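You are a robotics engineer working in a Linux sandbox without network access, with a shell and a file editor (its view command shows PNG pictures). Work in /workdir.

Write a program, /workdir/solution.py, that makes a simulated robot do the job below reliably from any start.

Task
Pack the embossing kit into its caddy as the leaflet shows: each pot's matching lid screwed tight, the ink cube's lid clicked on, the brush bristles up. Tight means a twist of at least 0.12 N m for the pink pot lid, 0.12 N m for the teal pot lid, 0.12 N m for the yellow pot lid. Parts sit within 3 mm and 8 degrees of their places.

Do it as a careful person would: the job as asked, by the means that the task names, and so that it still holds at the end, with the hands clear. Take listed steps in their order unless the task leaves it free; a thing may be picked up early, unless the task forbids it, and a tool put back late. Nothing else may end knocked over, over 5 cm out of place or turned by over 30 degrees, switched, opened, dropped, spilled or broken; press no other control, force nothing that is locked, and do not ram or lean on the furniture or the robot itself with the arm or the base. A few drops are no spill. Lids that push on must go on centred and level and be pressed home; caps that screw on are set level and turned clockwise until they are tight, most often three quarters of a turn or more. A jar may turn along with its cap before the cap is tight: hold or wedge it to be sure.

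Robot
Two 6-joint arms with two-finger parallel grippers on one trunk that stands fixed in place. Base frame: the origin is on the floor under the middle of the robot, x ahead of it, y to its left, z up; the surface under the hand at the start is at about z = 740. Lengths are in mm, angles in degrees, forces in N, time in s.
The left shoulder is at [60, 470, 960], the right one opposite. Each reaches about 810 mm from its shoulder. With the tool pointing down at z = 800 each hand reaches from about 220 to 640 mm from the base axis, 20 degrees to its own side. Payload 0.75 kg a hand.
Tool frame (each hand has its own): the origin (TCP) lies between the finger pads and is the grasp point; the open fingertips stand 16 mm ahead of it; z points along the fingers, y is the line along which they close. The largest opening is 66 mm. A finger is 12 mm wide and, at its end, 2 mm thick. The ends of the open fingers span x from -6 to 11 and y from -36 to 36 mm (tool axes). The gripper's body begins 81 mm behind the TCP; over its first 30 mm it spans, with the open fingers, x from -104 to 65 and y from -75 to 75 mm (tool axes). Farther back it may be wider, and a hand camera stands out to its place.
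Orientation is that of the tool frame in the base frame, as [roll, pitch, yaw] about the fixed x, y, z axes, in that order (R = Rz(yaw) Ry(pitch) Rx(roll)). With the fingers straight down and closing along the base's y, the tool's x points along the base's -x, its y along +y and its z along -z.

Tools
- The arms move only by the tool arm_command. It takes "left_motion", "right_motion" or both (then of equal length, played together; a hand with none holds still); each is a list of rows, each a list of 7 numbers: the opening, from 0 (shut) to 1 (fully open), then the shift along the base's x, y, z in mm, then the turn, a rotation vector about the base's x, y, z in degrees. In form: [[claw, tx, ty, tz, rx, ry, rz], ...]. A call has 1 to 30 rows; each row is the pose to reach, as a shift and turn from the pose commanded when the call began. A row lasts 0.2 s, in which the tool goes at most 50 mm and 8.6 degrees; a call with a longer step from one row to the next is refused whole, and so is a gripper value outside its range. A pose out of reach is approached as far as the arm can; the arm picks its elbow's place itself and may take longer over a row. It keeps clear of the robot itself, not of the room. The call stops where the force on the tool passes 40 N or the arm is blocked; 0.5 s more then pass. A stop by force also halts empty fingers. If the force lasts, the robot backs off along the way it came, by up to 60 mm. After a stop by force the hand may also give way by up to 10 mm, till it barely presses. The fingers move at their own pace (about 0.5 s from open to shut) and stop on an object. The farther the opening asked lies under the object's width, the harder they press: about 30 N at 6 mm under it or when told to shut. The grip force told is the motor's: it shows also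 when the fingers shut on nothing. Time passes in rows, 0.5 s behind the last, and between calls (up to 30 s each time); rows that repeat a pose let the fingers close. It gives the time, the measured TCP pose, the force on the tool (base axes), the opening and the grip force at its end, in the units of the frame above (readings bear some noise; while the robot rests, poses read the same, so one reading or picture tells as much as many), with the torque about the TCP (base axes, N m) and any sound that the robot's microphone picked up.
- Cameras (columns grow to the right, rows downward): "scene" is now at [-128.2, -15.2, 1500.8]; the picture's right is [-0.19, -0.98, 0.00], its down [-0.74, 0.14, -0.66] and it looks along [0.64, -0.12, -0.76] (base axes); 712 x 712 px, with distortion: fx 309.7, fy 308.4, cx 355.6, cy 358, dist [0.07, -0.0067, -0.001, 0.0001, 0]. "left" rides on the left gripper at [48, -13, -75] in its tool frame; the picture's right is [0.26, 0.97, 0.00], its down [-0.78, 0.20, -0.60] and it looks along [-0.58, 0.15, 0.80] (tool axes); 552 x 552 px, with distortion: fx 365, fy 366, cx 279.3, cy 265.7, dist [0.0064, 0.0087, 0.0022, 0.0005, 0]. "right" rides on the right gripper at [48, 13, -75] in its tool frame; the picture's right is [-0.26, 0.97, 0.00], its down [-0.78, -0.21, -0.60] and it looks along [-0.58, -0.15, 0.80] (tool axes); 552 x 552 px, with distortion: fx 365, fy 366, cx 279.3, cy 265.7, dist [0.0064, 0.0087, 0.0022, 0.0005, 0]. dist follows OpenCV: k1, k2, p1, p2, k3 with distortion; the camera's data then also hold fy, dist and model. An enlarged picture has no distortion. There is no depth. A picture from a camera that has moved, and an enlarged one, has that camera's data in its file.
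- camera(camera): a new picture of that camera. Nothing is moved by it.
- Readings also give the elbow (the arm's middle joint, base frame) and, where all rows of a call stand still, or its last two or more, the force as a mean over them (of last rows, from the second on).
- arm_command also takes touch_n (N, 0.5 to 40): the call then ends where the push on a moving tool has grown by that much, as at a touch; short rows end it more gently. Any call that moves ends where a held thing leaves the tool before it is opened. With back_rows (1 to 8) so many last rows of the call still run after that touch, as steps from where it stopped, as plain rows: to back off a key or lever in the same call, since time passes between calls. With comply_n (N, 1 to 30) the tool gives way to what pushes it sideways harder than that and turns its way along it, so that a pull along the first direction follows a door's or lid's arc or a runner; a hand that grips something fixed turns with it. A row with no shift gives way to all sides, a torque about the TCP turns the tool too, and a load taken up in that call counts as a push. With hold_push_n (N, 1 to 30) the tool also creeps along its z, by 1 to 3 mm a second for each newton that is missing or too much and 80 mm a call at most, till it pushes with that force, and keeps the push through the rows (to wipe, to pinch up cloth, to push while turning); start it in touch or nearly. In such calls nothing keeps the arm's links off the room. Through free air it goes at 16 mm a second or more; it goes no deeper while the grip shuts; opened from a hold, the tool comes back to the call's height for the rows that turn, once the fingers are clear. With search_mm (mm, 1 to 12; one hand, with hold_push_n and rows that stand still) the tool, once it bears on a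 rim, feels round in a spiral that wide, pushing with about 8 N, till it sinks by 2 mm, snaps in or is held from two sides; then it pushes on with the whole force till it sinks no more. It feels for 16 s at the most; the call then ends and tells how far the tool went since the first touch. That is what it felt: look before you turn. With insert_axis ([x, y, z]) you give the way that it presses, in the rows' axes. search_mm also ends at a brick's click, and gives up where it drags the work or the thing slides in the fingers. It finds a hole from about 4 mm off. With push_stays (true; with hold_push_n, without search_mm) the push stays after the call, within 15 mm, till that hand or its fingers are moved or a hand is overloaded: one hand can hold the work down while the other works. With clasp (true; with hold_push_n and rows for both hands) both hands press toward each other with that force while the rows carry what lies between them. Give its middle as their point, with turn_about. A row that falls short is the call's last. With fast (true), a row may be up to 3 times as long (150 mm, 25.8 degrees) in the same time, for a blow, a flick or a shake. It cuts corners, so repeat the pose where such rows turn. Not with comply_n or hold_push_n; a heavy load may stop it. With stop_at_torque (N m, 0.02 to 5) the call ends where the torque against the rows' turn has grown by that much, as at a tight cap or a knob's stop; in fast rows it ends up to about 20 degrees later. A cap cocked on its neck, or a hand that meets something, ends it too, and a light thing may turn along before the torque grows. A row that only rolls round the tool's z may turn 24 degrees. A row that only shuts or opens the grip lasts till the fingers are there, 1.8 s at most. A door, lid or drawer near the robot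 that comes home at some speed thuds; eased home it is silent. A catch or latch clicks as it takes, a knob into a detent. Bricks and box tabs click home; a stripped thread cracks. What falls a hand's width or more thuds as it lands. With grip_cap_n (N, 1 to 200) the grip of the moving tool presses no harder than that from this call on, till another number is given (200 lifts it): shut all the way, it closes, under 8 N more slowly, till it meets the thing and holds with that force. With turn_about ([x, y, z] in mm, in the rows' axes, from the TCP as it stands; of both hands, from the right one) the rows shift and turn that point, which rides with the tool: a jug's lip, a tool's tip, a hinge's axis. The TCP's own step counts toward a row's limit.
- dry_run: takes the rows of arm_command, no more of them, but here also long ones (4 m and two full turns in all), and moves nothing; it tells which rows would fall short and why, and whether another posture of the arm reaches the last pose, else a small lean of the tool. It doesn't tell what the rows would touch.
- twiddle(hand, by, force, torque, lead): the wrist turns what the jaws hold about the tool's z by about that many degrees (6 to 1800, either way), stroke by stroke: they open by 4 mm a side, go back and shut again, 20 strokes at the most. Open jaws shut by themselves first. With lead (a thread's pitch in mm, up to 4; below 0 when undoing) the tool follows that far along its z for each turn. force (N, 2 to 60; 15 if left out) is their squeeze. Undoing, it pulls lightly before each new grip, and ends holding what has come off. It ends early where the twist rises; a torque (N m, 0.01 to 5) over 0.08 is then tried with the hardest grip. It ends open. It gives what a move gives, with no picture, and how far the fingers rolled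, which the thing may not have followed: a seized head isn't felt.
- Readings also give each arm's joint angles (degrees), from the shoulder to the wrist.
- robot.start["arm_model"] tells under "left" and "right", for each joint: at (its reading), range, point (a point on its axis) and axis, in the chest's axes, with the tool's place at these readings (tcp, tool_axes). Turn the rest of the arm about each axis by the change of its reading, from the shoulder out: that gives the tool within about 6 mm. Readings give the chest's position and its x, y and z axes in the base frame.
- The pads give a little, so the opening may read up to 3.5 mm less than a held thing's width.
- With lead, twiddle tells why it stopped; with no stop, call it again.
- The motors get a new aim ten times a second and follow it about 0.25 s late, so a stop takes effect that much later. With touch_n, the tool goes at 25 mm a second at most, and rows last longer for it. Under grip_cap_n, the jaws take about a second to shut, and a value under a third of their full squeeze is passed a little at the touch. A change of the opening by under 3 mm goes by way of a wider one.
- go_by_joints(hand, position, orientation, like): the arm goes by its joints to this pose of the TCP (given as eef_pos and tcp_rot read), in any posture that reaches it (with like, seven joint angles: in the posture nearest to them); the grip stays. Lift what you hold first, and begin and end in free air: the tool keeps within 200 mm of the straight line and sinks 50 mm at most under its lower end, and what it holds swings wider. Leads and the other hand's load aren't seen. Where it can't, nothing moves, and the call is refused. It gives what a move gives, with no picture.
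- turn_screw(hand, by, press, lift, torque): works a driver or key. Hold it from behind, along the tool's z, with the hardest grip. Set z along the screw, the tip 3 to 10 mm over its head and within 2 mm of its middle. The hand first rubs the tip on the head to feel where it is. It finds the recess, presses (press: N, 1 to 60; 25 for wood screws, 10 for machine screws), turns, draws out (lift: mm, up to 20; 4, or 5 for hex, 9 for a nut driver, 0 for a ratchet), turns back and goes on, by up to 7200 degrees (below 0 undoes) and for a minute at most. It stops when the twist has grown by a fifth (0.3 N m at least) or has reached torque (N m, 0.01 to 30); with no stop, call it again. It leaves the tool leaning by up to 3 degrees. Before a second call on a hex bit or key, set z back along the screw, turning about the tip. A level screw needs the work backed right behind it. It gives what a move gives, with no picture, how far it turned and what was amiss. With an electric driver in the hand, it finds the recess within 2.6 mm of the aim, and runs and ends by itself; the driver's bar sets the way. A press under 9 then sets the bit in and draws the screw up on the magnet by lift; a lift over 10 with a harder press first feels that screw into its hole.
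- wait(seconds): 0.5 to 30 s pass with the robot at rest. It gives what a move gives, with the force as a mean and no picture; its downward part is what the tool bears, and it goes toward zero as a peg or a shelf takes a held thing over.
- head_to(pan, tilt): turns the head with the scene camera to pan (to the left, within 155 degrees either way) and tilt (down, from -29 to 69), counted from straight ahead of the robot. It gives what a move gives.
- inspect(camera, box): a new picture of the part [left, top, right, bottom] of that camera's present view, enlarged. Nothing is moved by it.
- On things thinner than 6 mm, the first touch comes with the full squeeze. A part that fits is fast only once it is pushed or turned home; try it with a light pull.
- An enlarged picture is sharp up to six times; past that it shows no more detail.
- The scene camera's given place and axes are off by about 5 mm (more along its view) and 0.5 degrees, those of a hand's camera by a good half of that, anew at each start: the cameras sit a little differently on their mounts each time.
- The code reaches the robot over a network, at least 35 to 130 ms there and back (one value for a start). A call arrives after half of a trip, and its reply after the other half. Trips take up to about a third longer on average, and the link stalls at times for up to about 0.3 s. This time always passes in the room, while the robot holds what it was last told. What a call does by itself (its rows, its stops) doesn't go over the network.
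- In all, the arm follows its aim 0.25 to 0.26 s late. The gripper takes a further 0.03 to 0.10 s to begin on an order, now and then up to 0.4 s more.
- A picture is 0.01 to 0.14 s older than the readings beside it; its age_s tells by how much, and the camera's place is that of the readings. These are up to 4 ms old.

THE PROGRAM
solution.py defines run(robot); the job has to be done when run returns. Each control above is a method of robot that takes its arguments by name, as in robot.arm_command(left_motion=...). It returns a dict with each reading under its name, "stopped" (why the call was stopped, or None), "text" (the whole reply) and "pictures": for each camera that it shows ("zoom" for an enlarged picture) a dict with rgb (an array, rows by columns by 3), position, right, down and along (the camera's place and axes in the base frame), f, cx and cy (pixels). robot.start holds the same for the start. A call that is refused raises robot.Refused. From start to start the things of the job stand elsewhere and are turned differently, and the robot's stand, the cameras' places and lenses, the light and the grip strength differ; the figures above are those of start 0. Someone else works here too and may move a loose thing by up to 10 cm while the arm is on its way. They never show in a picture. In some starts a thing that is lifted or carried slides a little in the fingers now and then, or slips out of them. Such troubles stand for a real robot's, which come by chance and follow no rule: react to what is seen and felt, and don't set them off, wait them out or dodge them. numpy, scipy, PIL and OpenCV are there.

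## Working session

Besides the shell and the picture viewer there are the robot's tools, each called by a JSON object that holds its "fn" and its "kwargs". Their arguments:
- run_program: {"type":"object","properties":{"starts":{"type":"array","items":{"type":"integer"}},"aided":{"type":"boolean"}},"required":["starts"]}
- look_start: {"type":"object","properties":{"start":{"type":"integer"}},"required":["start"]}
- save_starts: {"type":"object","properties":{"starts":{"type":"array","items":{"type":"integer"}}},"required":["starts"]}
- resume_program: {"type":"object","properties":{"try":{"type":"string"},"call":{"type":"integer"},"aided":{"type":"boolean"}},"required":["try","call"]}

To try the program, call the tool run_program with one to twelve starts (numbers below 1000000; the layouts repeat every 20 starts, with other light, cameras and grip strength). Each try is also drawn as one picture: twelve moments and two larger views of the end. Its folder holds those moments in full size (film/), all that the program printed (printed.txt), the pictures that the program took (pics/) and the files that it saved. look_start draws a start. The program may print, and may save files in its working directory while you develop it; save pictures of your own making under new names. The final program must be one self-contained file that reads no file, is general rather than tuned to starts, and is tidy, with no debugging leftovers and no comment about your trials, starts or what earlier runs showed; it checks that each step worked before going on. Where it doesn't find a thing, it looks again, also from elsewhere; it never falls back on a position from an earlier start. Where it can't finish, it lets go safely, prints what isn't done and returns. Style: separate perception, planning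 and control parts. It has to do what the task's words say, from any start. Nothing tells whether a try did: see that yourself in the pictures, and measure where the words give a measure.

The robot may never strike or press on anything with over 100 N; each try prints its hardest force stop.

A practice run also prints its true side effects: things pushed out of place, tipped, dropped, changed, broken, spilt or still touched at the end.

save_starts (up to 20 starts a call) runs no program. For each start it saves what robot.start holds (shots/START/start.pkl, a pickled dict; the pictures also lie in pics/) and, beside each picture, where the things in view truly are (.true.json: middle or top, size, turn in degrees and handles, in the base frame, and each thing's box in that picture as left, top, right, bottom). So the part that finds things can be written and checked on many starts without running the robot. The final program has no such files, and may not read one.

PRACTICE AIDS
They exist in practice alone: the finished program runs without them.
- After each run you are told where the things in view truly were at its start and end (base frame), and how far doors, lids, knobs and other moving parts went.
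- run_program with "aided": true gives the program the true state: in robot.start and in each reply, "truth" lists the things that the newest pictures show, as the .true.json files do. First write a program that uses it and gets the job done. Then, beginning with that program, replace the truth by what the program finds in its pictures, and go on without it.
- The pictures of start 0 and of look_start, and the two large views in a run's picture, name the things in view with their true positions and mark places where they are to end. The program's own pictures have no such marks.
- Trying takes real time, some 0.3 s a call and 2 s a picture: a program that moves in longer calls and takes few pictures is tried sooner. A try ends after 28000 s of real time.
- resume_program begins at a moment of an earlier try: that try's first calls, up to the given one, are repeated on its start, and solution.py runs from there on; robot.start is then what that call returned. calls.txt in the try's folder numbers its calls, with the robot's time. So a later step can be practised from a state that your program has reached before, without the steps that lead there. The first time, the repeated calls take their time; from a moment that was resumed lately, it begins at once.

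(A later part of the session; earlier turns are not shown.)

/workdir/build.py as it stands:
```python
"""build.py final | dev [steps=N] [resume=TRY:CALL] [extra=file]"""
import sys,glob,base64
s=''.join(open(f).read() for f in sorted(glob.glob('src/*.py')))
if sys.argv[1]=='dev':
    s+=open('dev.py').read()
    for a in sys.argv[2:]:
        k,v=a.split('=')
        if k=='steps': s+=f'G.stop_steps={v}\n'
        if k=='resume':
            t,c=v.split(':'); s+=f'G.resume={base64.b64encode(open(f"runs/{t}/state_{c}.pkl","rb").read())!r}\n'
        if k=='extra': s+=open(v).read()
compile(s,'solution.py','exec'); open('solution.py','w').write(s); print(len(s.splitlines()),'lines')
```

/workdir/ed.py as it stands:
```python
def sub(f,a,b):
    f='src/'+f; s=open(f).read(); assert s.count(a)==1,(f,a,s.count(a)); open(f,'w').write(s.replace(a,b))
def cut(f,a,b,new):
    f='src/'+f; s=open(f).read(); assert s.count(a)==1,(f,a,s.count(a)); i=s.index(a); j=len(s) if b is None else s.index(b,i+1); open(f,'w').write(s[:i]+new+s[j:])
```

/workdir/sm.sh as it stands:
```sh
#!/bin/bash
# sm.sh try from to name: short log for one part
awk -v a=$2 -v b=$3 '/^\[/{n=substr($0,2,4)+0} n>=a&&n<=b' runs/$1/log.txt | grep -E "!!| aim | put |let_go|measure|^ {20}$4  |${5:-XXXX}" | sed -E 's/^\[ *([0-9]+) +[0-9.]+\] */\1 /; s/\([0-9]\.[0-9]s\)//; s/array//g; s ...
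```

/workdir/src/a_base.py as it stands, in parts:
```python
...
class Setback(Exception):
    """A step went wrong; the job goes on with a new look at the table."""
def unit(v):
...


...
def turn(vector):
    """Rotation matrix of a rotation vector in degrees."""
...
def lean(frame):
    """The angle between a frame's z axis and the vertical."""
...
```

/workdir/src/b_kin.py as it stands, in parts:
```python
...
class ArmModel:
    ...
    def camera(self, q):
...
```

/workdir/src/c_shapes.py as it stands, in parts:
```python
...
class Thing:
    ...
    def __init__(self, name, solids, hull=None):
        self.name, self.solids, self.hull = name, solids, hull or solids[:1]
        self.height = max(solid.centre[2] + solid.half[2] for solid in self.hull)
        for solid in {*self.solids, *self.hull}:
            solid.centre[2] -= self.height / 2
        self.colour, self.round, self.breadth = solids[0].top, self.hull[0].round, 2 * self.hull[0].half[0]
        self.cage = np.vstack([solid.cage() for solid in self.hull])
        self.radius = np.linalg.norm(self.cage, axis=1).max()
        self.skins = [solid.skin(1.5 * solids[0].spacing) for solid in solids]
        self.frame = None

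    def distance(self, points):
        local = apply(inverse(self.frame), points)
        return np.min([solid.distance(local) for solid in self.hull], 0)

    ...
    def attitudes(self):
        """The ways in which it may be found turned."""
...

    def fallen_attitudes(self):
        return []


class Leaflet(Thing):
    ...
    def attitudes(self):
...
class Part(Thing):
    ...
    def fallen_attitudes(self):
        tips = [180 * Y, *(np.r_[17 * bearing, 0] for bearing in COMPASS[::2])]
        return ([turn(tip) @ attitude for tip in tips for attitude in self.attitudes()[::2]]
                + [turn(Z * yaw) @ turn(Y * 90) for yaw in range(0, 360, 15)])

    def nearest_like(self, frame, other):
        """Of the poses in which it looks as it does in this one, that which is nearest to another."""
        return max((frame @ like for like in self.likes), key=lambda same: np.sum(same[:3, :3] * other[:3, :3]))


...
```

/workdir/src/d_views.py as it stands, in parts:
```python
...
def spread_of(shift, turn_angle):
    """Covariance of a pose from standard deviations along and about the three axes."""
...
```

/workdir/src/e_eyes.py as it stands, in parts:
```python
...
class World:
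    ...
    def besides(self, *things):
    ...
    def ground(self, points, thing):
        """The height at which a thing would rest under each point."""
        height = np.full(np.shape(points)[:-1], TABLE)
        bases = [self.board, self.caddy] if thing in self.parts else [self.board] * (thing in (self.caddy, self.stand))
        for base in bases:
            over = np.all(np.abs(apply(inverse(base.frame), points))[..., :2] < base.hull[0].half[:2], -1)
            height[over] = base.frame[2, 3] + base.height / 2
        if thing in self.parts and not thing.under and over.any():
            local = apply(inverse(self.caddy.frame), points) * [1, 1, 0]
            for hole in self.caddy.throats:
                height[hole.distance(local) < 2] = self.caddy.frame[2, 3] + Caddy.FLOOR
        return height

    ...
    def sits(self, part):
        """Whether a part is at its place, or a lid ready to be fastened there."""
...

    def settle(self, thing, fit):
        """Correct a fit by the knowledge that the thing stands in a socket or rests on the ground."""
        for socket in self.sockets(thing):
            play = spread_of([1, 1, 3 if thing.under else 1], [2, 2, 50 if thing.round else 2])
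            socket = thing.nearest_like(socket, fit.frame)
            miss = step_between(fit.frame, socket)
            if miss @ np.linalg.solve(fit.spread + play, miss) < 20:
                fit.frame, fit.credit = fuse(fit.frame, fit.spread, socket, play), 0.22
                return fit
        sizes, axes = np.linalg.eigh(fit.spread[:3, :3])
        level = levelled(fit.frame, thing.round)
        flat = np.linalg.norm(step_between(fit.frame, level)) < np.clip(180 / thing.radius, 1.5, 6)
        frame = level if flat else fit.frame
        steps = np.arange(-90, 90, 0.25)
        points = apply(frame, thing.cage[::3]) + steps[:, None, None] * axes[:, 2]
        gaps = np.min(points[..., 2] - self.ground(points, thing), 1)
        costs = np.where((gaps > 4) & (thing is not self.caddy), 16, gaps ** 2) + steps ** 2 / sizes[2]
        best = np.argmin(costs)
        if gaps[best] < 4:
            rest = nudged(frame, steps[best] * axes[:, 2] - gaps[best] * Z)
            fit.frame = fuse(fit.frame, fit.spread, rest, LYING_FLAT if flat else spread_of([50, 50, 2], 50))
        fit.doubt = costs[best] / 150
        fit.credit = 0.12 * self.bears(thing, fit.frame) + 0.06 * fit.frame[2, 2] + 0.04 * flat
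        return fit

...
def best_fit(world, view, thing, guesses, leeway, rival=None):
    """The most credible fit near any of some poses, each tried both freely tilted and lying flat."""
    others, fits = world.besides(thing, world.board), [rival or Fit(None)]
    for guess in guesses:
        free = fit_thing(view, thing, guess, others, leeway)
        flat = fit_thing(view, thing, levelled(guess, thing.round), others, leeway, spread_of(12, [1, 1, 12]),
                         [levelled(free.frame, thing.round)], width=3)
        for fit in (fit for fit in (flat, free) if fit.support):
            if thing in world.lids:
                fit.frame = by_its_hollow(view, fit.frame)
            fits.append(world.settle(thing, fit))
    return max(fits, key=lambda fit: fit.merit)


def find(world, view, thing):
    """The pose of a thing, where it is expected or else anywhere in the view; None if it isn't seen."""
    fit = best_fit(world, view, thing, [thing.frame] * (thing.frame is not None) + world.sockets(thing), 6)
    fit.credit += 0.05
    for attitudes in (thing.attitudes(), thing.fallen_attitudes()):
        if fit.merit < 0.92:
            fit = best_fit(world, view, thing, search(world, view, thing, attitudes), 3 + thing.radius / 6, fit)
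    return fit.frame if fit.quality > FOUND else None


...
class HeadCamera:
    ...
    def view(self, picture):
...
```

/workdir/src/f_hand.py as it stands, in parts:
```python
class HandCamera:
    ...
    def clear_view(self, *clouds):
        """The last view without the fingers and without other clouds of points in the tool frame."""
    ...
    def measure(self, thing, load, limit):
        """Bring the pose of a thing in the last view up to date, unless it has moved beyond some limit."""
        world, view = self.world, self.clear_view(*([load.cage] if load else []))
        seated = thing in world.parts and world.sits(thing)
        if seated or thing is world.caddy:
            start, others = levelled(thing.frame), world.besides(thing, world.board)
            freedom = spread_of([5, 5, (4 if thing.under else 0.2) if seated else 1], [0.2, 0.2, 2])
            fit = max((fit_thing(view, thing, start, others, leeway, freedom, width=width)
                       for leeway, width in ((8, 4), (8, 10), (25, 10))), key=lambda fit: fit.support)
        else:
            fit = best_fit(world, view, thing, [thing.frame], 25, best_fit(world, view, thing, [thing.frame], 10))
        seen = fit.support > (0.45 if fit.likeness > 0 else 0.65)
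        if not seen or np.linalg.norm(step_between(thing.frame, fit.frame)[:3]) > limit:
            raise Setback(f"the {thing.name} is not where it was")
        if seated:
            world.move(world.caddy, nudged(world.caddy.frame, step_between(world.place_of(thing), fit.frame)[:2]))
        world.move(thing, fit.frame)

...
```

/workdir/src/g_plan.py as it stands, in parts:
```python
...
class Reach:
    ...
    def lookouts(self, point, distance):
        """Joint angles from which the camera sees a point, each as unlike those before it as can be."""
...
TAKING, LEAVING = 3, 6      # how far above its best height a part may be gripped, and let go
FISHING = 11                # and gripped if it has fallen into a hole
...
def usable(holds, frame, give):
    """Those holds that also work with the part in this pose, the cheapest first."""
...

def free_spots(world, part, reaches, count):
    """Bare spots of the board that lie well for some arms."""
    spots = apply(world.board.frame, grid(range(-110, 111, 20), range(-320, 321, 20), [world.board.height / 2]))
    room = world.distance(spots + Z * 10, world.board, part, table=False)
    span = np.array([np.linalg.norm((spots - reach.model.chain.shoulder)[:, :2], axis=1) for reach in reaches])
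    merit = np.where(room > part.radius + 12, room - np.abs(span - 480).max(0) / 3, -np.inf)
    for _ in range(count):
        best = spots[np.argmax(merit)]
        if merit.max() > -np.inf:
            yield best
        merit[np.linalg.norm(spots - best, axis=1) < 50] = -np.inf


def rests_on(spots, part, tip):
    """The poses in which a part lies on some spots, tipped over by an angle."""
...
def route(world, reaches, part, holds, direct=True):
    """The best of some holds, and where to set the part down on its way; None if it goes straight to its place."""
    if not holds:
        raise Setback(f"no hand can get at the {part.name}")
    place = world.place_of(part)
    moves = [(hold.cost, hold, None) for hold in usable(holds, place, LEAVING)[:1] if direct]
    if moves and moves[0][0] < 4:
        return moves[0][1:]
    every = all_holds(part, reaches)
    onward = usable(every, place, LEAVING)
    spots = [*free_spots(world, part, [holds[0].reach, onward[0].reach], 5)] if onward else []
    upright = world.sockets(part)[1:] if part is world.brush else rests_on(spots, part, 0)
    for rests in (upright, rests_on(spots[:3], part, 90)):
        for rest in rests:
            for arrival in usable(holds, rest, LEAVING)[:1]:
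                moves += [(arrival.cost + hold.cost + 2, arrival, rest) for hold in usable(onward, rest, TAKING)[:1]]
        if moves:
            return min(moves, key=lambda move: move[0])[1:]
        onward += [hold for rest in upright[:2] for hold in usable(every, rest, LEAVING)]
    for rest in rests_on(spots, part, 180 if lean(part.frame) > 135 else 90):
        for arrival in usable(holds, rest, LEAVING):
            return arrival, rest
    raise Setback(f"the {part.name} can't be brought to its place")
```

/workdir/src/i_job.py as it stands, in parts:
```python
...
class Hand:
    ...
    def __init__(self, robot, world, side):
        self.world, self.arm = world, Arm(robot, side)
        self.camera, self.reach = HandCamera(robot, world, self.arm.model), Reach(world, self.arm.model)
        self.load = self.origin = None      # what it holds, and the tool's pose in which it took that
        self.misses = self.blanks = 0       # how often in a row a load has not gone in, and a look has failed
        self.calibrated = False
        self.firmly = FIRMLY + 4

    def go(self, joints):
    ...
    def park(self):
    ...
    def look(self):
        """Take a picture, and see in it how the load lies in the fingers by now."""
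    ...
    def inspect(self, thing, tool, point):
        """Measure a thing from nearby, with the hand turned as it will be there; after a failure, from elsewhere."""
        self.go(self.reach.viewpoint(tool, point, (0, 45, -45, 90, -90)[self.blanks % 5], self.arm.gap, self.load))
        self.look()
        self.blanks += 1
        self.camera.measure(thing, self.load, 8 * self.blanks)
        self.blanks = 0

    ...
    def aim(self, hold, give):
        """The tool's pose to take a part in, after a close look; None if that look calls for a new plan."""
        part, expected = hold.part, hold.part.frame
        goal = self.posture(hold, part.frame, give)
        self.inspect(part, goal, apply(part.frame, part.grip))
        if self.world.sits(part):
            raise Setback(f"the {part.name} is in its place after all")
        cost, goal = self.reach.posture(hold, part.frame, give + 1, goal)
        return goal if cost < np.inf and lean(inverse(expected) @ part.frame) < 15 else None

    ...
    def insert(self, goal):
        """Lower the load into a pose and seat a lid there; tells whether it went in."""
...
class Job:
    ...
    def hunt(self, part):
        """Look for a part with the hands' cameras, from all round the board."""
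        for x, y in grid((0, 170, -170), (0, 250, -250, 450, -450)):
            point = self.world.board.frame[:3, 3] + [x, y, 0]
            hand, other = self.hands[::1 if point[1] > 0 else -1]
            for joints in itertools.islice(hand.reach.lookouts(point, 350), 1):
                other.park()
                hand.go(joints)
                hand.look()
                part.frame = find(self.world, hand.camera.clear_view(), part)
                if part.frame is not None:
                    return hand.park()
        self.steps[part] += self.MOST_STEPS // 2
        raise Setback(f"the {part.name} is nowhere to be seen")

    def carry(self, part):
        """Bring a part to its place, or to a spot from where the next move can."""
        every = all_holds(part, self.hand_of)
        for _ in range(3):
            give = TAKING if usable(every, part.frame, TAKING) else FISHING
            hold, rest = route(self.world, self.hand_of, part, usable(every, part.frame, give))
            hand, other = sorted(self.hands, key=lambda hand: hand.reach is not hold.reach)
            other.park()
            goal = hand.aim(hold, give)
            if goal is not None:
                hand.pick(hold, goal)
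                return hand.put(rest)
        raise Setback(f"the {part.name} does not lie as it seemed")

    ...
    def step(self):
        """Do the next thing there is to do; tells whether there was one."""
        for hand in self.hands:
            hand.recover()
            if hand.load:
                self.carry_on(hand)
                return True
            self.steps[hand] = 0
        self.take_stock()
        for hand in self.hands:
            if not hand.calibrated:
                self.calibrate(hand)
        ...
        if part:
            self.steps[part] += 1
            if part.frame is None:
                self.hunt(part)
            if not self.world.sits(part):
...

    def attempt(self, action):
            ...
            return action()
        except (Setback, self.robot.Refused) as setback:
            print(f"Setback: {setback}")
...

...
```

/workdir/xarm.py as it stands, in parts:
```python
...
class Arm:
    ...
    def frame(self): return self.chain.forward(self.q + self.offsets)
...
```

View /workdir/v/a.png

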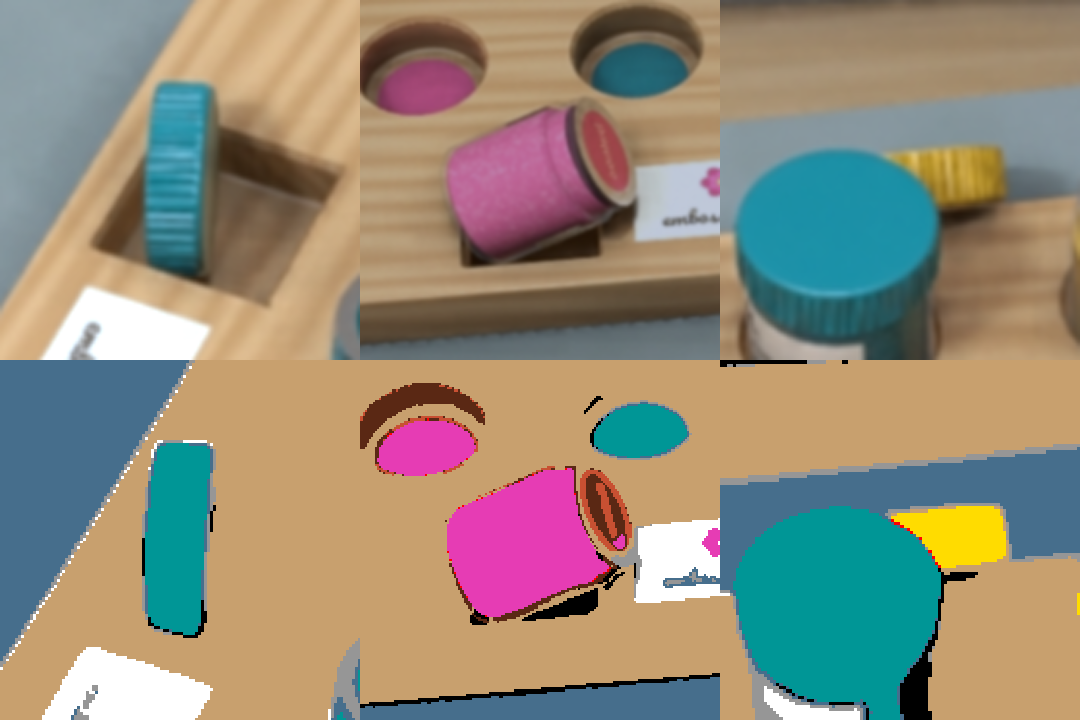

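```bash
cd /workdir && cat > /tmp/e.py <<'EOF'
from ed import *
# attitudes in classes
sub('c_shapes.py','''    def fallen_attitudes(self):
        return []
''','''    def fallen_attitudes(self):
        """Groups of further ways, each less likely than the one before."""
        return []
''')
cut('c_shapes.py','''        tips = [180 * Y,''','''
    def nearest_like''','''        def tipped(angles, apart):
            return [turn(Z * bearing) @ turn(Y * angle) @ attitude
                    for angle, bearing in grid(angles, range(0, 360, apart)) for attitude in self.attitudes()[::3]]

        upside_down = [turn(Y * 180) @ attitude for attitude in self.attitudes()[::2]]
        lying = [turn(Z * yaw) @ turn(Y * 90) for yaw in range(0, 360, 15)]
        return [tipped([17], 30) + lying + upside_down, tipped([40, 65, 115, 140, 163], 30)]
''')
sub('e_eyes.py','for attitudes in (thing.attitudes(), thing.fallen_attitudes()):\n        if fit.merit < 0.92:',
 'for attitudes, enough in zip((thing.attitudes(), *thing.fallen_attitudes()), (0.92, 0.92, 0.8)):\n        if fit.merit < enough:')
sub('c_shapes.py','''        self.frame = None

    def distance(self, points):
        local = apply''','''        self.frame = None
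        self.blanks = 0     # how often in a row a close look at it has failed

    def distance(self, points):
        local = apply''')
sub('e_eyes.py','''        if thing in self.parts and not thing.under and over.any():''','''        if thing in self.parts and over.any():''')
sub('e_eyes.py','height[hole.distance(local) < 2] =','height[hole.distance(local) < (-1 if thing.under else 2)] =')
sub('e_eyes.py','''        for fit in (fit for fit in (flat, free) if fit.support):
''','''        for fit in (fit for fit in (flat, free) if fit.support and not world.taken(fit.frame, thing)):
''')
sub('e_eyes.py','''    def settle(self, thing, fit):''','''    def taken(self, frame, thing):
        """Whether a thing in this pose would lie inside another part."""
        return any(other in self.parts and other.distance(frame[:3, 3]) < -7 for other in self.besides(thing))

    def settle(self, thing, fit):''')
sub('e_eyes.py' if 0 else 'f_hand.py','''            freedom = spread_of([5, 5, (4 if thing.under else 0.2) if seated else 1], [0.2, 0.2, 2])
''','''            grazing = unit(view.eye - start[:3, 3])[2] < 0.55
            freedom = spread_of([5, 5, (4 if thing.under or grazing else 0.2) if seated else 1], [0.2, 0.2, 2])
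''')
sub('i_job.py','''        self.misses = self.blanks = 0       # how often in a row a load has not gone in, and a look has failed''',
'''        self.misses = 0                     # how often in a row a load has not gone in''')
sub('i_job.py','[self.blanks % 5]','[thing.blanks % 5]')
sub('i_job.py','''        self.blanks += 1
        self.camera.measure(thing, self.load, 8 * self.blanks)
        self.blanks = 0''','''        thing.blanks += 1
        self.camera.measure(thing, self.load, 8 * thing.blanks)
        thing.blanks = 0''')
cut('i_job.py','''        """Look for a part with the hands' cameras''','''
    def carry(self''','''        """Look for a part with the hands' cameras: where it seems to be, and then all round the board."""
        looks = [(self.world.board.frame[:3, 3] + shift, 330)
                 for shift in grid((0, 170, -170), (0, 250, -250, 450, -450), [0])]
        looks.insert(0, ((self.world.caddy if part.frame is None else part).frame[:3, 3], 220))
        for point, distance in looks:
            hand, other = self.hands[::1 if point[1] > 0 else -1]
            for joints in [*itertools.islice(hand.reach.lookouts(point, distance), 1 + part.blanks // 4)][-1:]:
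                other.park()
                hand.go(joints)
                hand.look()
                part.frame = find(self.world, hand.camera.clear_view(), part)
                if part.frame is not None:
                    return hand.park()
        self.steps[part] += self.MOST_STEPS // 3
        raise Setback(f"the {part.name} is nowhere to be seen")
''')
sub('i_job.py','''            if part.frame is None:
                self.hunt(part)''','''            if part.frame is None or part.blanks in (2, 4, 6, 8) and not self.world.sits(part):
                self.hunt(part)''')
EOF
PYTHONPATH=. python /tmp/e.py; python t7.py 053_start67:619 053_start71:79 053_start72:730 | cut -c1-200;  python t7.py -v "pink pot" 053_start71:79 | awk '$NF>0.5' | cut -c1-200;  python t5.py -a 053_start67:254,274,298,389,409,431 051_start65:217,373,528 | cut -c1-150
```

```text
053_start67 619 1s: teal lid  at [468.9   2.2 791.3] lean 90.2 ERR [10.   4.1 14.4] tilt 90 sup 0.82 like 0.92 shown 1.00 q 0.87
053_start71 79 4s: pink pot  at [471.2  60.2 791.8] lean 140.7 ERR [-8.  -9.   7.8] tilt 62 sup 0.60 like 0.96 shown 0.98 q 0.78
3 surveys
    [477.12  58.33 787.2 ] lean 102.5 at [476.   58.2 788.5] lean 102.5 ERR [-5.9 -4.2  4.4] tilt 62 sup 0.44 like 0.74 shown 0.99 doubt 0.00 credit 0.11 merit 0.70
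    [486.45  59.09 775.7 ] lean 102.4 at [474.8  57.7 789.3] lean 102.4 ERR [-5.5 -5.5  5.3] tilt 62 sup 0.46 like 0.84 shown 0.77 doubt 0.01 credit 0.11 merit 0.74
    [469.19  60.42 780.84] lean 179.7 at [457.2  58.9 795. ] lean 180.0 ERR [ -6.8 -23.   10.9] tilt 62 sup 0.38 like 0.91 shown 0.79 doubt 0.01 credit 0.10 merit 0.66
    [470.42  58.26 781.32] lean 167.9 at [456.7  56.4 797.4] lean 168.0 ERR [ -4.2 -23.5  13.3] tilt 62 sup 0.43 like 0.88 shown 0.81 doubt 0.01 credit -0.06 merit 0.56
    [487.77  54.75 776.41] lean 95.9 at [476.1  53.7 789.9] lean 95.6 ERR [-1.4 -4.2  5.8] tilt 62 sup 0.59 like 0.46 shown 0.82 doubt 0.01 credit 0.11 merit 0.63
    [475.84  60.75 786.39] lean 140.7 at [471.2  60.2 791.8] lean 140.7 ERR [-8.  -9.   7.8] tilt 62 sup 0.60 like 0.96 shown 0.98 doubt 0.00 credit 0.07 merit 0.85
    [476.16  58.97 787.16] lean 136.9 at [477.3  59.1 785.9] lean 136.9 ERR [-6.8 -3.   1.8] tilt 62 sup 0.59 like 0.94 shown 0.99 doubt 0.00 credit 0.08 merit 0.84
    [476.91  57.96 787.6 ] lean 138.0 at [476.1  57.9 788.6] lean 138.1 ERR [-5.6 -4.2  4.5] tilt 62 sup 0.59 like 0.77 shown 0.97 doubt 0.00 credit 0.08 merit 0.76
    [475.49  52.94 790.64] lean 62.7 at [480.3  53.4 785. ] lean 62.7 ERR [-1.1  0.   1. ] tilt 62 sup 0.83 like 0.56 shown 0.98 doubt 0.00 credit 0.15 merit 0.84
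    [476.43  58.67 786.47] lean 138.3 at [476.9  58.7 785.9] lean 138.3 ERR [-6.5 -3.3  1.8] tilt 62 sup 0.50 like 0.92 shown 0.99 doubt 0.00 credit 0.08 merit 0.79
    [482.5   54.26 783.14] lean 118.0 at [474.6  53.5 792.4] lean 118.7 ERR [-1.2 -5.7  8.4] tilt 62 sup 0.65 like 0.74 shown 0.96 doubt 0.01 credit -0.03 merit 0.66
053_start71 79 4s: pink pot  at [471.2  60.2 791.8] lean 140.7 ERR [-8.  -9.   7.8] tilt 62 sup 0.60 like 0.96 shown 0.98 q 0.78
1 surveys
[ 1.6 -3.9  1.4] 053_start67 254 grasp_on pink lid  lean 1.6/1 moved 5.1 sup [0.24, 0.96, 0.96, 0.62, 0.62, 0.96, 0.09] 0.2s
[-1.1  0.5  0.5] 053_start67 254 measure pink pot  lean 0.0/0 moved 1.9 sup [0.86, 0.86] 0.1s
[ 1.8 -5.3  1.5] 053_start67 274 grasp_on pink lid  lean 2.3/2 moved 2.3 sup [0.27, 0.96, 0.96, 0.63, 0.5, 0.96, 0.07] 0.2s
[-0.8  0.6  0.1] 053_start67 274 measure pink pot  lean 0.0/0 moved 1.7 sup [0.87, 0.87] 0.1s
[ 1.2 -4.5  0.9] 053_start67 298 grasp_on pink lid  lean 2.1/2 moved 4.0 sup [0.3, 0.96, 0.91, 0.62, 0.49, 0.96, 0.07] 0.2s
[-1.5  0.5  0.4] 053_start67 298 measure pink pot  lean 0.0/0 moved 2.2 sup [0.88, 0.88] 0.1s
[-3.   0.9 -0.2] 053_start67 389 grasp_on pink lid  lean 1.0/3 moved 0.2 sup [0.88, 0.88, 0.88, 0.88, 0.51, 0.88, 0.27] 0.2s
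[ 1.4 -0.6 -1.1] 053_start67 389 measure pink pot  lean 0.1/0 moved 1.4 sup [0.8, 0.8] 0.1s
[-2.5  1.5 -0.1] 053_start67 409 grasp_on pink lid  lean 0.7/3 moved 0.1 sup [0.24, 0.87, 0.87, 0.87, 0.54, 0.87, 0.27] 0.2s
[ 0.8 -0.5 -1. ] 053_start67 409 measure pink pot  lean 0.1/0 moved 1.8 sup [0.84, 0.84] 0.1s
[-2.9  0.7 -0.3] 053_start67 431 grasp_on pink lid  lean 0.9/3 moved 0.1 sup [0.23, 0.87, 0.87, 0.88, 0.55, 0.87, 0.23] 0.2s
[ 0.9 -0.8 -0.9] 053_start67 431 measure pink pot  lean 0.1/0 moved 1.7 sup [0.85, 0.85] 0.1s
[-1.1 -0.9 -0.8] 051_start65 217 grasp_on pink lid  lean 0.5/1 moved 0.2 sup [0.92, 0.91, 0.91, 0.91, 0.79, 0.91, 0.91] 0.2s
[-0.   0.3  0.3] 051_start65 217 measure pink pot  lean 0.0/0 moved 0.5 sup [0.89, 0.89] 0.1s
[-0.6  0.3 -1.3] 051_start65 373 grasp_on teal lid  lean 2.4/2 moved 0.6 sup [0.74, 0.69, 0.56, 0.65, 0.68, 0.73, 0.61] 0.2s
[ 0.   0.3 -0.1] 051_start65 373 measure teal pot  lean 0.0/0 moved 1.1 sup [0.58, 0.58] 0.1s
[ 0.2 -0.6  0.1] 051_start65 528 grasp_on yellow lid  lean 0.3/1 moved 1.4 sup [0.95, 0.95, 0.95, 0.95, 0.74, 0.95, 0.93] 0.2s
[ 0.5 -0.3  0.2] 051_start65 528 measure yellow pot  lean 0.0/0 moved 0.9 sup [0.88, 0.88] 0.1s
18 fits; mean abs [1.21 1.25 0.63 0.52]
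```

```bash
cd /workdir && cat > /tmp/e.py <<'EOF'
from ed import *
sub('g_plan.py','''def free_spots(''','''def placing(holds, place):
    """Those holds that put a part in its place, the cheapest first. A lid seen edge-on is hard to aim."""
    return usable([hold._replace(cost=hold.cost + 4 * bool(hold.part.under and hold.grasp[2, 0] < -0.72))
                   for hold in holds], place, LEAVING)


def free_spots(''')
sub('g_plan.py','for hold in usable(holds, place, LEAVING)[:1] if direct]','for hold in placing(holds, place)[:1] if direct]')
sub('g_plan.py','onward = usable(every, place, LEAVING)','onward = placing(every, place)')
EOF
PYTHONPATH=. python /tmp/e.py; python build.py dev steps=5 resume=053_start71:72
```

```text
2099 lines
```

{"fn": "resume_program", "kwargs": {"try": "053_start71", "call": 72, "aided": true}}

```text
start 71: the program ran to its end; ended at 438 s after 128 calls; force stops 0; side effects: none; picture: runs/054_start71/film.png
truly, at the start (base frame, mm): kit caddy middle [512.0, 23.0, 760.0], turned -90.0 degrees; pink powder pot middle [368.0, 97.0, 773.0], turned 22.0 degrees; teal powder pot middle [485.0, 169.0, 773.0], turned -90.0 degrees; yellow powder pot middle [494.0, 311.0, 773.0], turned -112.0 degrees; mini ink cube middle [402.0, 280.0, 763.0], turned 141.0 degrees; dusting brush middle [498.0, -293.0, 803.0], turned 90.0 degrees; pink pot lid middle [350.0, -92.0, 755.0], turned -33.0 degrees; teal pot lid middle [382.0, 24.0, 755.0], turned 134.0 degrees; yellow pot lid middle [414.0, -299.0, 755.0], turned 120.0 degrees; ink cube lid middle [620.0, -169.0, 755.0], turned -176.0 degrees; embossing kit project board middle [480.0, 22.0, 744.0], turned -90.0 degrees; brush stand middle [498.0, -293.0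, 760.0], turned -90.0 degrees
truly, at the end (base frame, mm): kit caddy middle [512.0, 23.0, 760.0], turned -89.0 degrees; pink powder pot middle [542.0, 94.0, 780.0], turned -174.0 degrees; teal powder pot middle [543.0, 24.0, 780.0], turned -59.0 degrees; yellow powder pot middle [494.0, 311.0, 773.0], turned -112.0 degrees; mini ink cube middle [402.0, 280.0, 763.0], turned 141.0 degrees; dusting brush middle [497.0, -293.0, 803.0], turned 90.0 degrees; pink pot lid middle [350.0, -92.0, 755.0], turned -33.0 degrees; teal pot lid middle [382.0, 25.0, 755.0], turned 134.0 degrees; yellow pot lid middle [414.0, -299.0, 755.0], turned 120.0 degrees; ink cube lid middle [620.0, -169.0, 755.0], turned -176.0 degrees; brush stand middle [497.0, -293.0, 760.0], turned -90.0 degrees
Setback: the pink pot is not where it was
Setback: the pink pot is not where it was
Not done: yellow pot, pink lid, teal lid, yellow lid, ink cube, ink cube lid, brush.
calls 128 clock 438.1 cpu 31
```

```bash
cd /workdir && ./sm.sh 054_start71 0 200 "pink pot" "hunt" | head -30; python build.py dev steps=6 resume=053_start72:721
```

```text
 pink pot at [477.4 59. 785.9] lean 136.6 ERR [-6.7 -2.8 1.8] tilt 62
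5 aim left Hold(pink pot,left,pitch -130,cost 3.6) 3
8 !! measure the pink pot is not where it was
 pink pot at [478.1 59.2 785.5] lean 135.5 ERR [-6.9 -2.2 1.4] tilt 62
13 aim left Hold(pink pot,left,pitch 120,cost 3.4) 3
16 !! measure the pink pot is not where it was
 pink pot at [477.2 58.9 785.7] lean 136.6 ERR [-6.6 -3. 1.6] tilt 62
21 hunt pink pot
24 aim right Hold(pink pot,right,pitch -30,cost 1.9) 3
27 = measure pink pot sup 0.41 like 0.62 shown 0.99 doubt 0.07 at [480.3 53. 785.3] lean 62.3 ERR [-0.7 -0. 1.2] tilt 62 
35 put right <[370.9 120.9 773. ] lean 0>
53 = let_go true (([370., 123., 773.]), 157.0, 0) in caddy [-100. -142. 13.] 
 pink pot at [371.9 122.3 773. ] lean 0.0 ERR [-1.5 1.1 -0.2] tilt 0
60 aim left Hold(pink pot,left,pitch -10,cost 0.5) 3
62 = measure pink pot sup 0.86 like 0.49 shown 1.00 doubt 0.01 at [371.7 121.4 773.3] lean 0.0 ERR [-0.7 0.9 0. ] tilt 0 
71 put left None
73 = measure caddy sup 0.96 like 0.64 shown 0.43 doubt 0.00 at [513.3 21.4 760.3] lean 0.1 yaw -89.7 TRUE (([512., 23., 760.]), -90.0, 0) 
90 = let_go true (([542., 93., 780.]), -174.0, 0) in caddy [-70. 30. 20.] 
 pink pot sits at [543.9 92.3 780. ] lean 0.3 ERR [-0.6 1. 0. ] tilt 0
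97 aim left Hold(teal pot,left,pitch -30,cost 1.4) 3
99 = measure teal pot sup 0.82 like 0.44 shown 1.00 doubt 0.01 at [487. 167.6 773.2] lean 0.1 ERR [-0.2 1.5 0.2] tilt 0 
108 put left None
110 = measure caddy sup 0.97 like 0.81 shown 0.34 doubt 0.00 at [512.9 21.5 760.2] lean 0.0 yaw -89.6 TRUE (([512., 23., 760.]), -90.0, 0) 
124 = let_go true (([543., 24., 780.]), -59.0, 0) in caddy [-0.46 31.01 20. ] 
2099 lines
```

{"fn": "resume_program", "kwargs": {"try": "053_start72", "call": 721, "aided": true}}

```text
start 72: the program ran to its end; ended at 1578 s after 208 calls; force stops 0; side effects: none; picture: runs/055_start72/film.png
truly, at the start (base frame, mm): kit caddy middle [487.0, -75.0, 760.0], turned -90.0 degrees; pink powder pot middle [338.0, 152.0, 773.0], turned 147.0 degrees; teal powder pot middle [439.0, 225.0, 773.0], turned -140.0 degrees; yellow powder pot middle [365.0, 0.0, 773.0], turned 59.0 degrees; mini ink cube middle [595.0, 245.0, 763.0], turned -109.0 degrees; dusting brush middle [470.0, -390.0, 803.0], turned 90.0 degrees; pink pot lid middle [475.0, -250.0, 755.0], turned -151.0 degrees; teal pot lid middle [380.0, -401.0, 755.0], turned -86.0 degrees; yellow pot lid middle [369.0, -147.0, 755.0], turned 154.0 degrees; ink cube lid middle [558.0, -241.0, 755.0], turned 124.0 degrees; embossing kit project board middle [455.0, -75.0, 744.0], turned -90.0 degrees; brush stand middle [470.0, -390.0, 760.0], turned -90.0 degrees
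truly, at the end (base frame, mm): kit caddy middle [482.0, -73.0, 760.0], turned -89.0 degrees; pink powder pot middle [513.0, -3.0, 780.0], turned 25.0 degrees; teal powder pot middle [513.0, -72.0, 780.0], turned 173.0 degrees; yellow powder pot middle [514.0, -143.0, 780.0], turned -71.0 degrees; mini ink cube middle [448.0, -37.0, 770.0], turned -89.0 degrees; dusting brush middle [470.0, -389.0, 803.0], turned 90.0 degrees; pink pot lid middle [513.0, -3.0, 801.0], turned -79.0 degrees; teal pot lid middle [513.0, -72.0, 801.0], turned 142.0 degrees; yellow pot lid middle [514.0, -143.0, 801.0], turned -162.0 degrees; ink cube lid middle [558.0, -240.0, 755.0], turned 124.0 degrees; brush stand middle [470.0, -389.0, 760.0], turned -90.0 degrees
Not done: ink cube lid, brush.
calls 208 clock 1578.0 cpu 24
```

```bash
cd /workdir && ./sm.sh 055_start72 0 200 "yellow lid" "hunt" | head -30; python build.py dev steps=6 resume=053_start67:611
```

```text
 yellow lid at [558.1 -93.2 768.3] lean 44.6 ERR [-0.2 2.6 -0.6] tilt 131
7 aim right Hold(yellow lid,right,pitch -50,cost 4.2) 3
10 = measure yellow lid sup 0.43 like 0.41 shown 0.91 doubt 0.09 at [555.7 -92.9 769.5] lean 131.4 ERR [-0.6 0.1 0.5] tilt 131 
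10 aim right Hold(yellow lid,right,pitch 110,cost 2.8) 3
12 = measure yellow lid sup 0.31 like 0.06 shown 0.49 doubt 0.18 at [552.1 -91.3 774.3] lean 131.0 ERR [-2.2 -3.5 5.4] tilt 131 
25 put right <[340.8 -78.6 770.5] lean 90>
37 = let_go true (([323., -63., 755.]), 106.0, 180) in caddy [-8. -160. -5.] rel 286.0 turned 0 
 yellow lid at [319.9 -67.2 755. ] lean 180.0 ERR [0.5 1.5 -0.1] tilt 180
41 aim right Hold(yellow lid,right,pitch 130,cost 4.7) 3
44 = measure yellow lid sup 0.94 like 0.95 shown 1.00 doubt 0.00 at [318.2 -67.3 755. ] lean 180.0 ERR [0.6 -0.1 -0.1] tilt 180 
53 put right <[340.8 -78.6 770.5] lean 90>
66 = let_go true (([350., -72., 770.]), -148.0, 90) in caddy [1. -133. 10.] rel 180.0 turned 0 
 yellow lid at [346.6 -76. 770.5] lean 90.0 ERR [0.3 1.2 0.4] tilt 90
72 aim right Hold(yellow lid,right,pitch -40,cost 2.7) 3
75 = measure yellow lid sup 0.91 like 1.00 shown 1.00 doubt 0.01 at [345.2 -76.6 770.4] lean 90.0 ERR [0.9 -0.1 0.3] tilt 90 
81 put right None
84 = measure yellow pot sup 0.85 like 0.70 shown 0.73 doubt 0.00 at [510.4 -143.6 780.2] lean 0.0 ERR [0. -0. 0.2] tilt 0 
96 = let_go true (([515., -140., 805.]), 31.0, 0) in caddy [70. 31. 45.] rel 1.0 turned 0 
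 yellow lid sits at [511.4 -143.3 803.7] lean 0.2 ERR [-0.2 0.5 -1.3] tilt 0
105 = measure yellow lid sup 0.93 like 1.00 shown 1.00 doubt 0.00 at [510.3 -143.3 804.8] lean 0.0 ERR [0. -0. -0.2] tilt 0 
115 = let_go true (([514., -140., 802.]), 121.0, 0) in caddy [70. 30. 42.] rel 266.0 turned 0 
118 = measure yellow lid sup 0.90 like 0.99 shown 1.00 doubt 0.00 at [510. -143.1 802.2] lean 0.0 ERR [0. 1. 0.2] tilt 0 
132 = let_go true (([515., -139., 801.]), -54.0, 0) in caddy [69. 31. 41.] rel 76.0 turned 270 
135 = measure yellow lid sup 0.90 like 0.99 shown 1.00 doubt 0.00 at [510.4 -142.8 800.8] lean 0.0 ERR [1. 0. -0.2] tilt 0 
 yellow lid sits at [511.1 -142.9 800.4] lean 0.2 ERR [0.6 0.1 -0.6] tilt 0
142 = measure yellow lid sup 0.89 like 1.00 shown 1.00 doubt 0.00 at [510.4 -142.7 801.5] lean 0.0 ERR [1. -0. 0.5] tilt 0 
151 = let_go true (([515., -141., 801.]), -90.0, 0) in caddy [71. 31. 41.] rel 91.0 turned 450 
153 = measure yellow lid sup 0.94 like 1.00 shown 1.00 doubt 0.00 at [510.7 -143.9 801.1] lean 0.0 ERR [-1. -0. 0.1] tilt 0 
164 = let_go true (([515., -141., 801.]), -126.0, 0) in caddy [71. 31. 41.] rel 91.0 turned 450 
166 = measure yellow lid sup 0.91 like 1.00 shown 1.00 doubt 0.00 at [510.5 -144. 801.2] lean 0.0 ERR [-1. -0. 0.3] tilt 0 
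2099 lines
```

```bash
cd /workdir && cat > /tmp/e.py <<'EOF'
from ed import *
sub('g_plan.py','for rest in rests_on(spots, part, 180 if lean(part.frame) > 135 else 90):','for rest in rests_on(spots, part, 90) + rests_on(spots, part, 180):')
sub('i_job.py','give + 1, goal)','give * 1.3, goal)')
sub('i_job.py','''            give = TAKING if usable(every, part.frame, TAKING) else FISHING
            hold, rest = route(self.world, self.hand_of, part, usable(every, part.frame, give))
''','''            easy = usable(every, part.frame, TAKING)
            hold, rest = route(self.world, self.hand_of, part, easy or usable(every, part.frame, FISHING))
''')
sub('i_job.py','goal = hand.aim(hold, give)','goal = hand.aim(hold, TAKING if easy else FISHING)')
sub('i_job.py','except (Setback, self.robot.Refused) as setback:','except (Setback, self.robot.Refused, np.linalg.LinAlgError, cv2.error) as setback:')
EOF
PYTHONPATH=. python /tmp/e.py; python -m pyflakes --version 2>/dev/null; python build.py dev; cp -r src src_bak_055
```

```text
2097 lines
```

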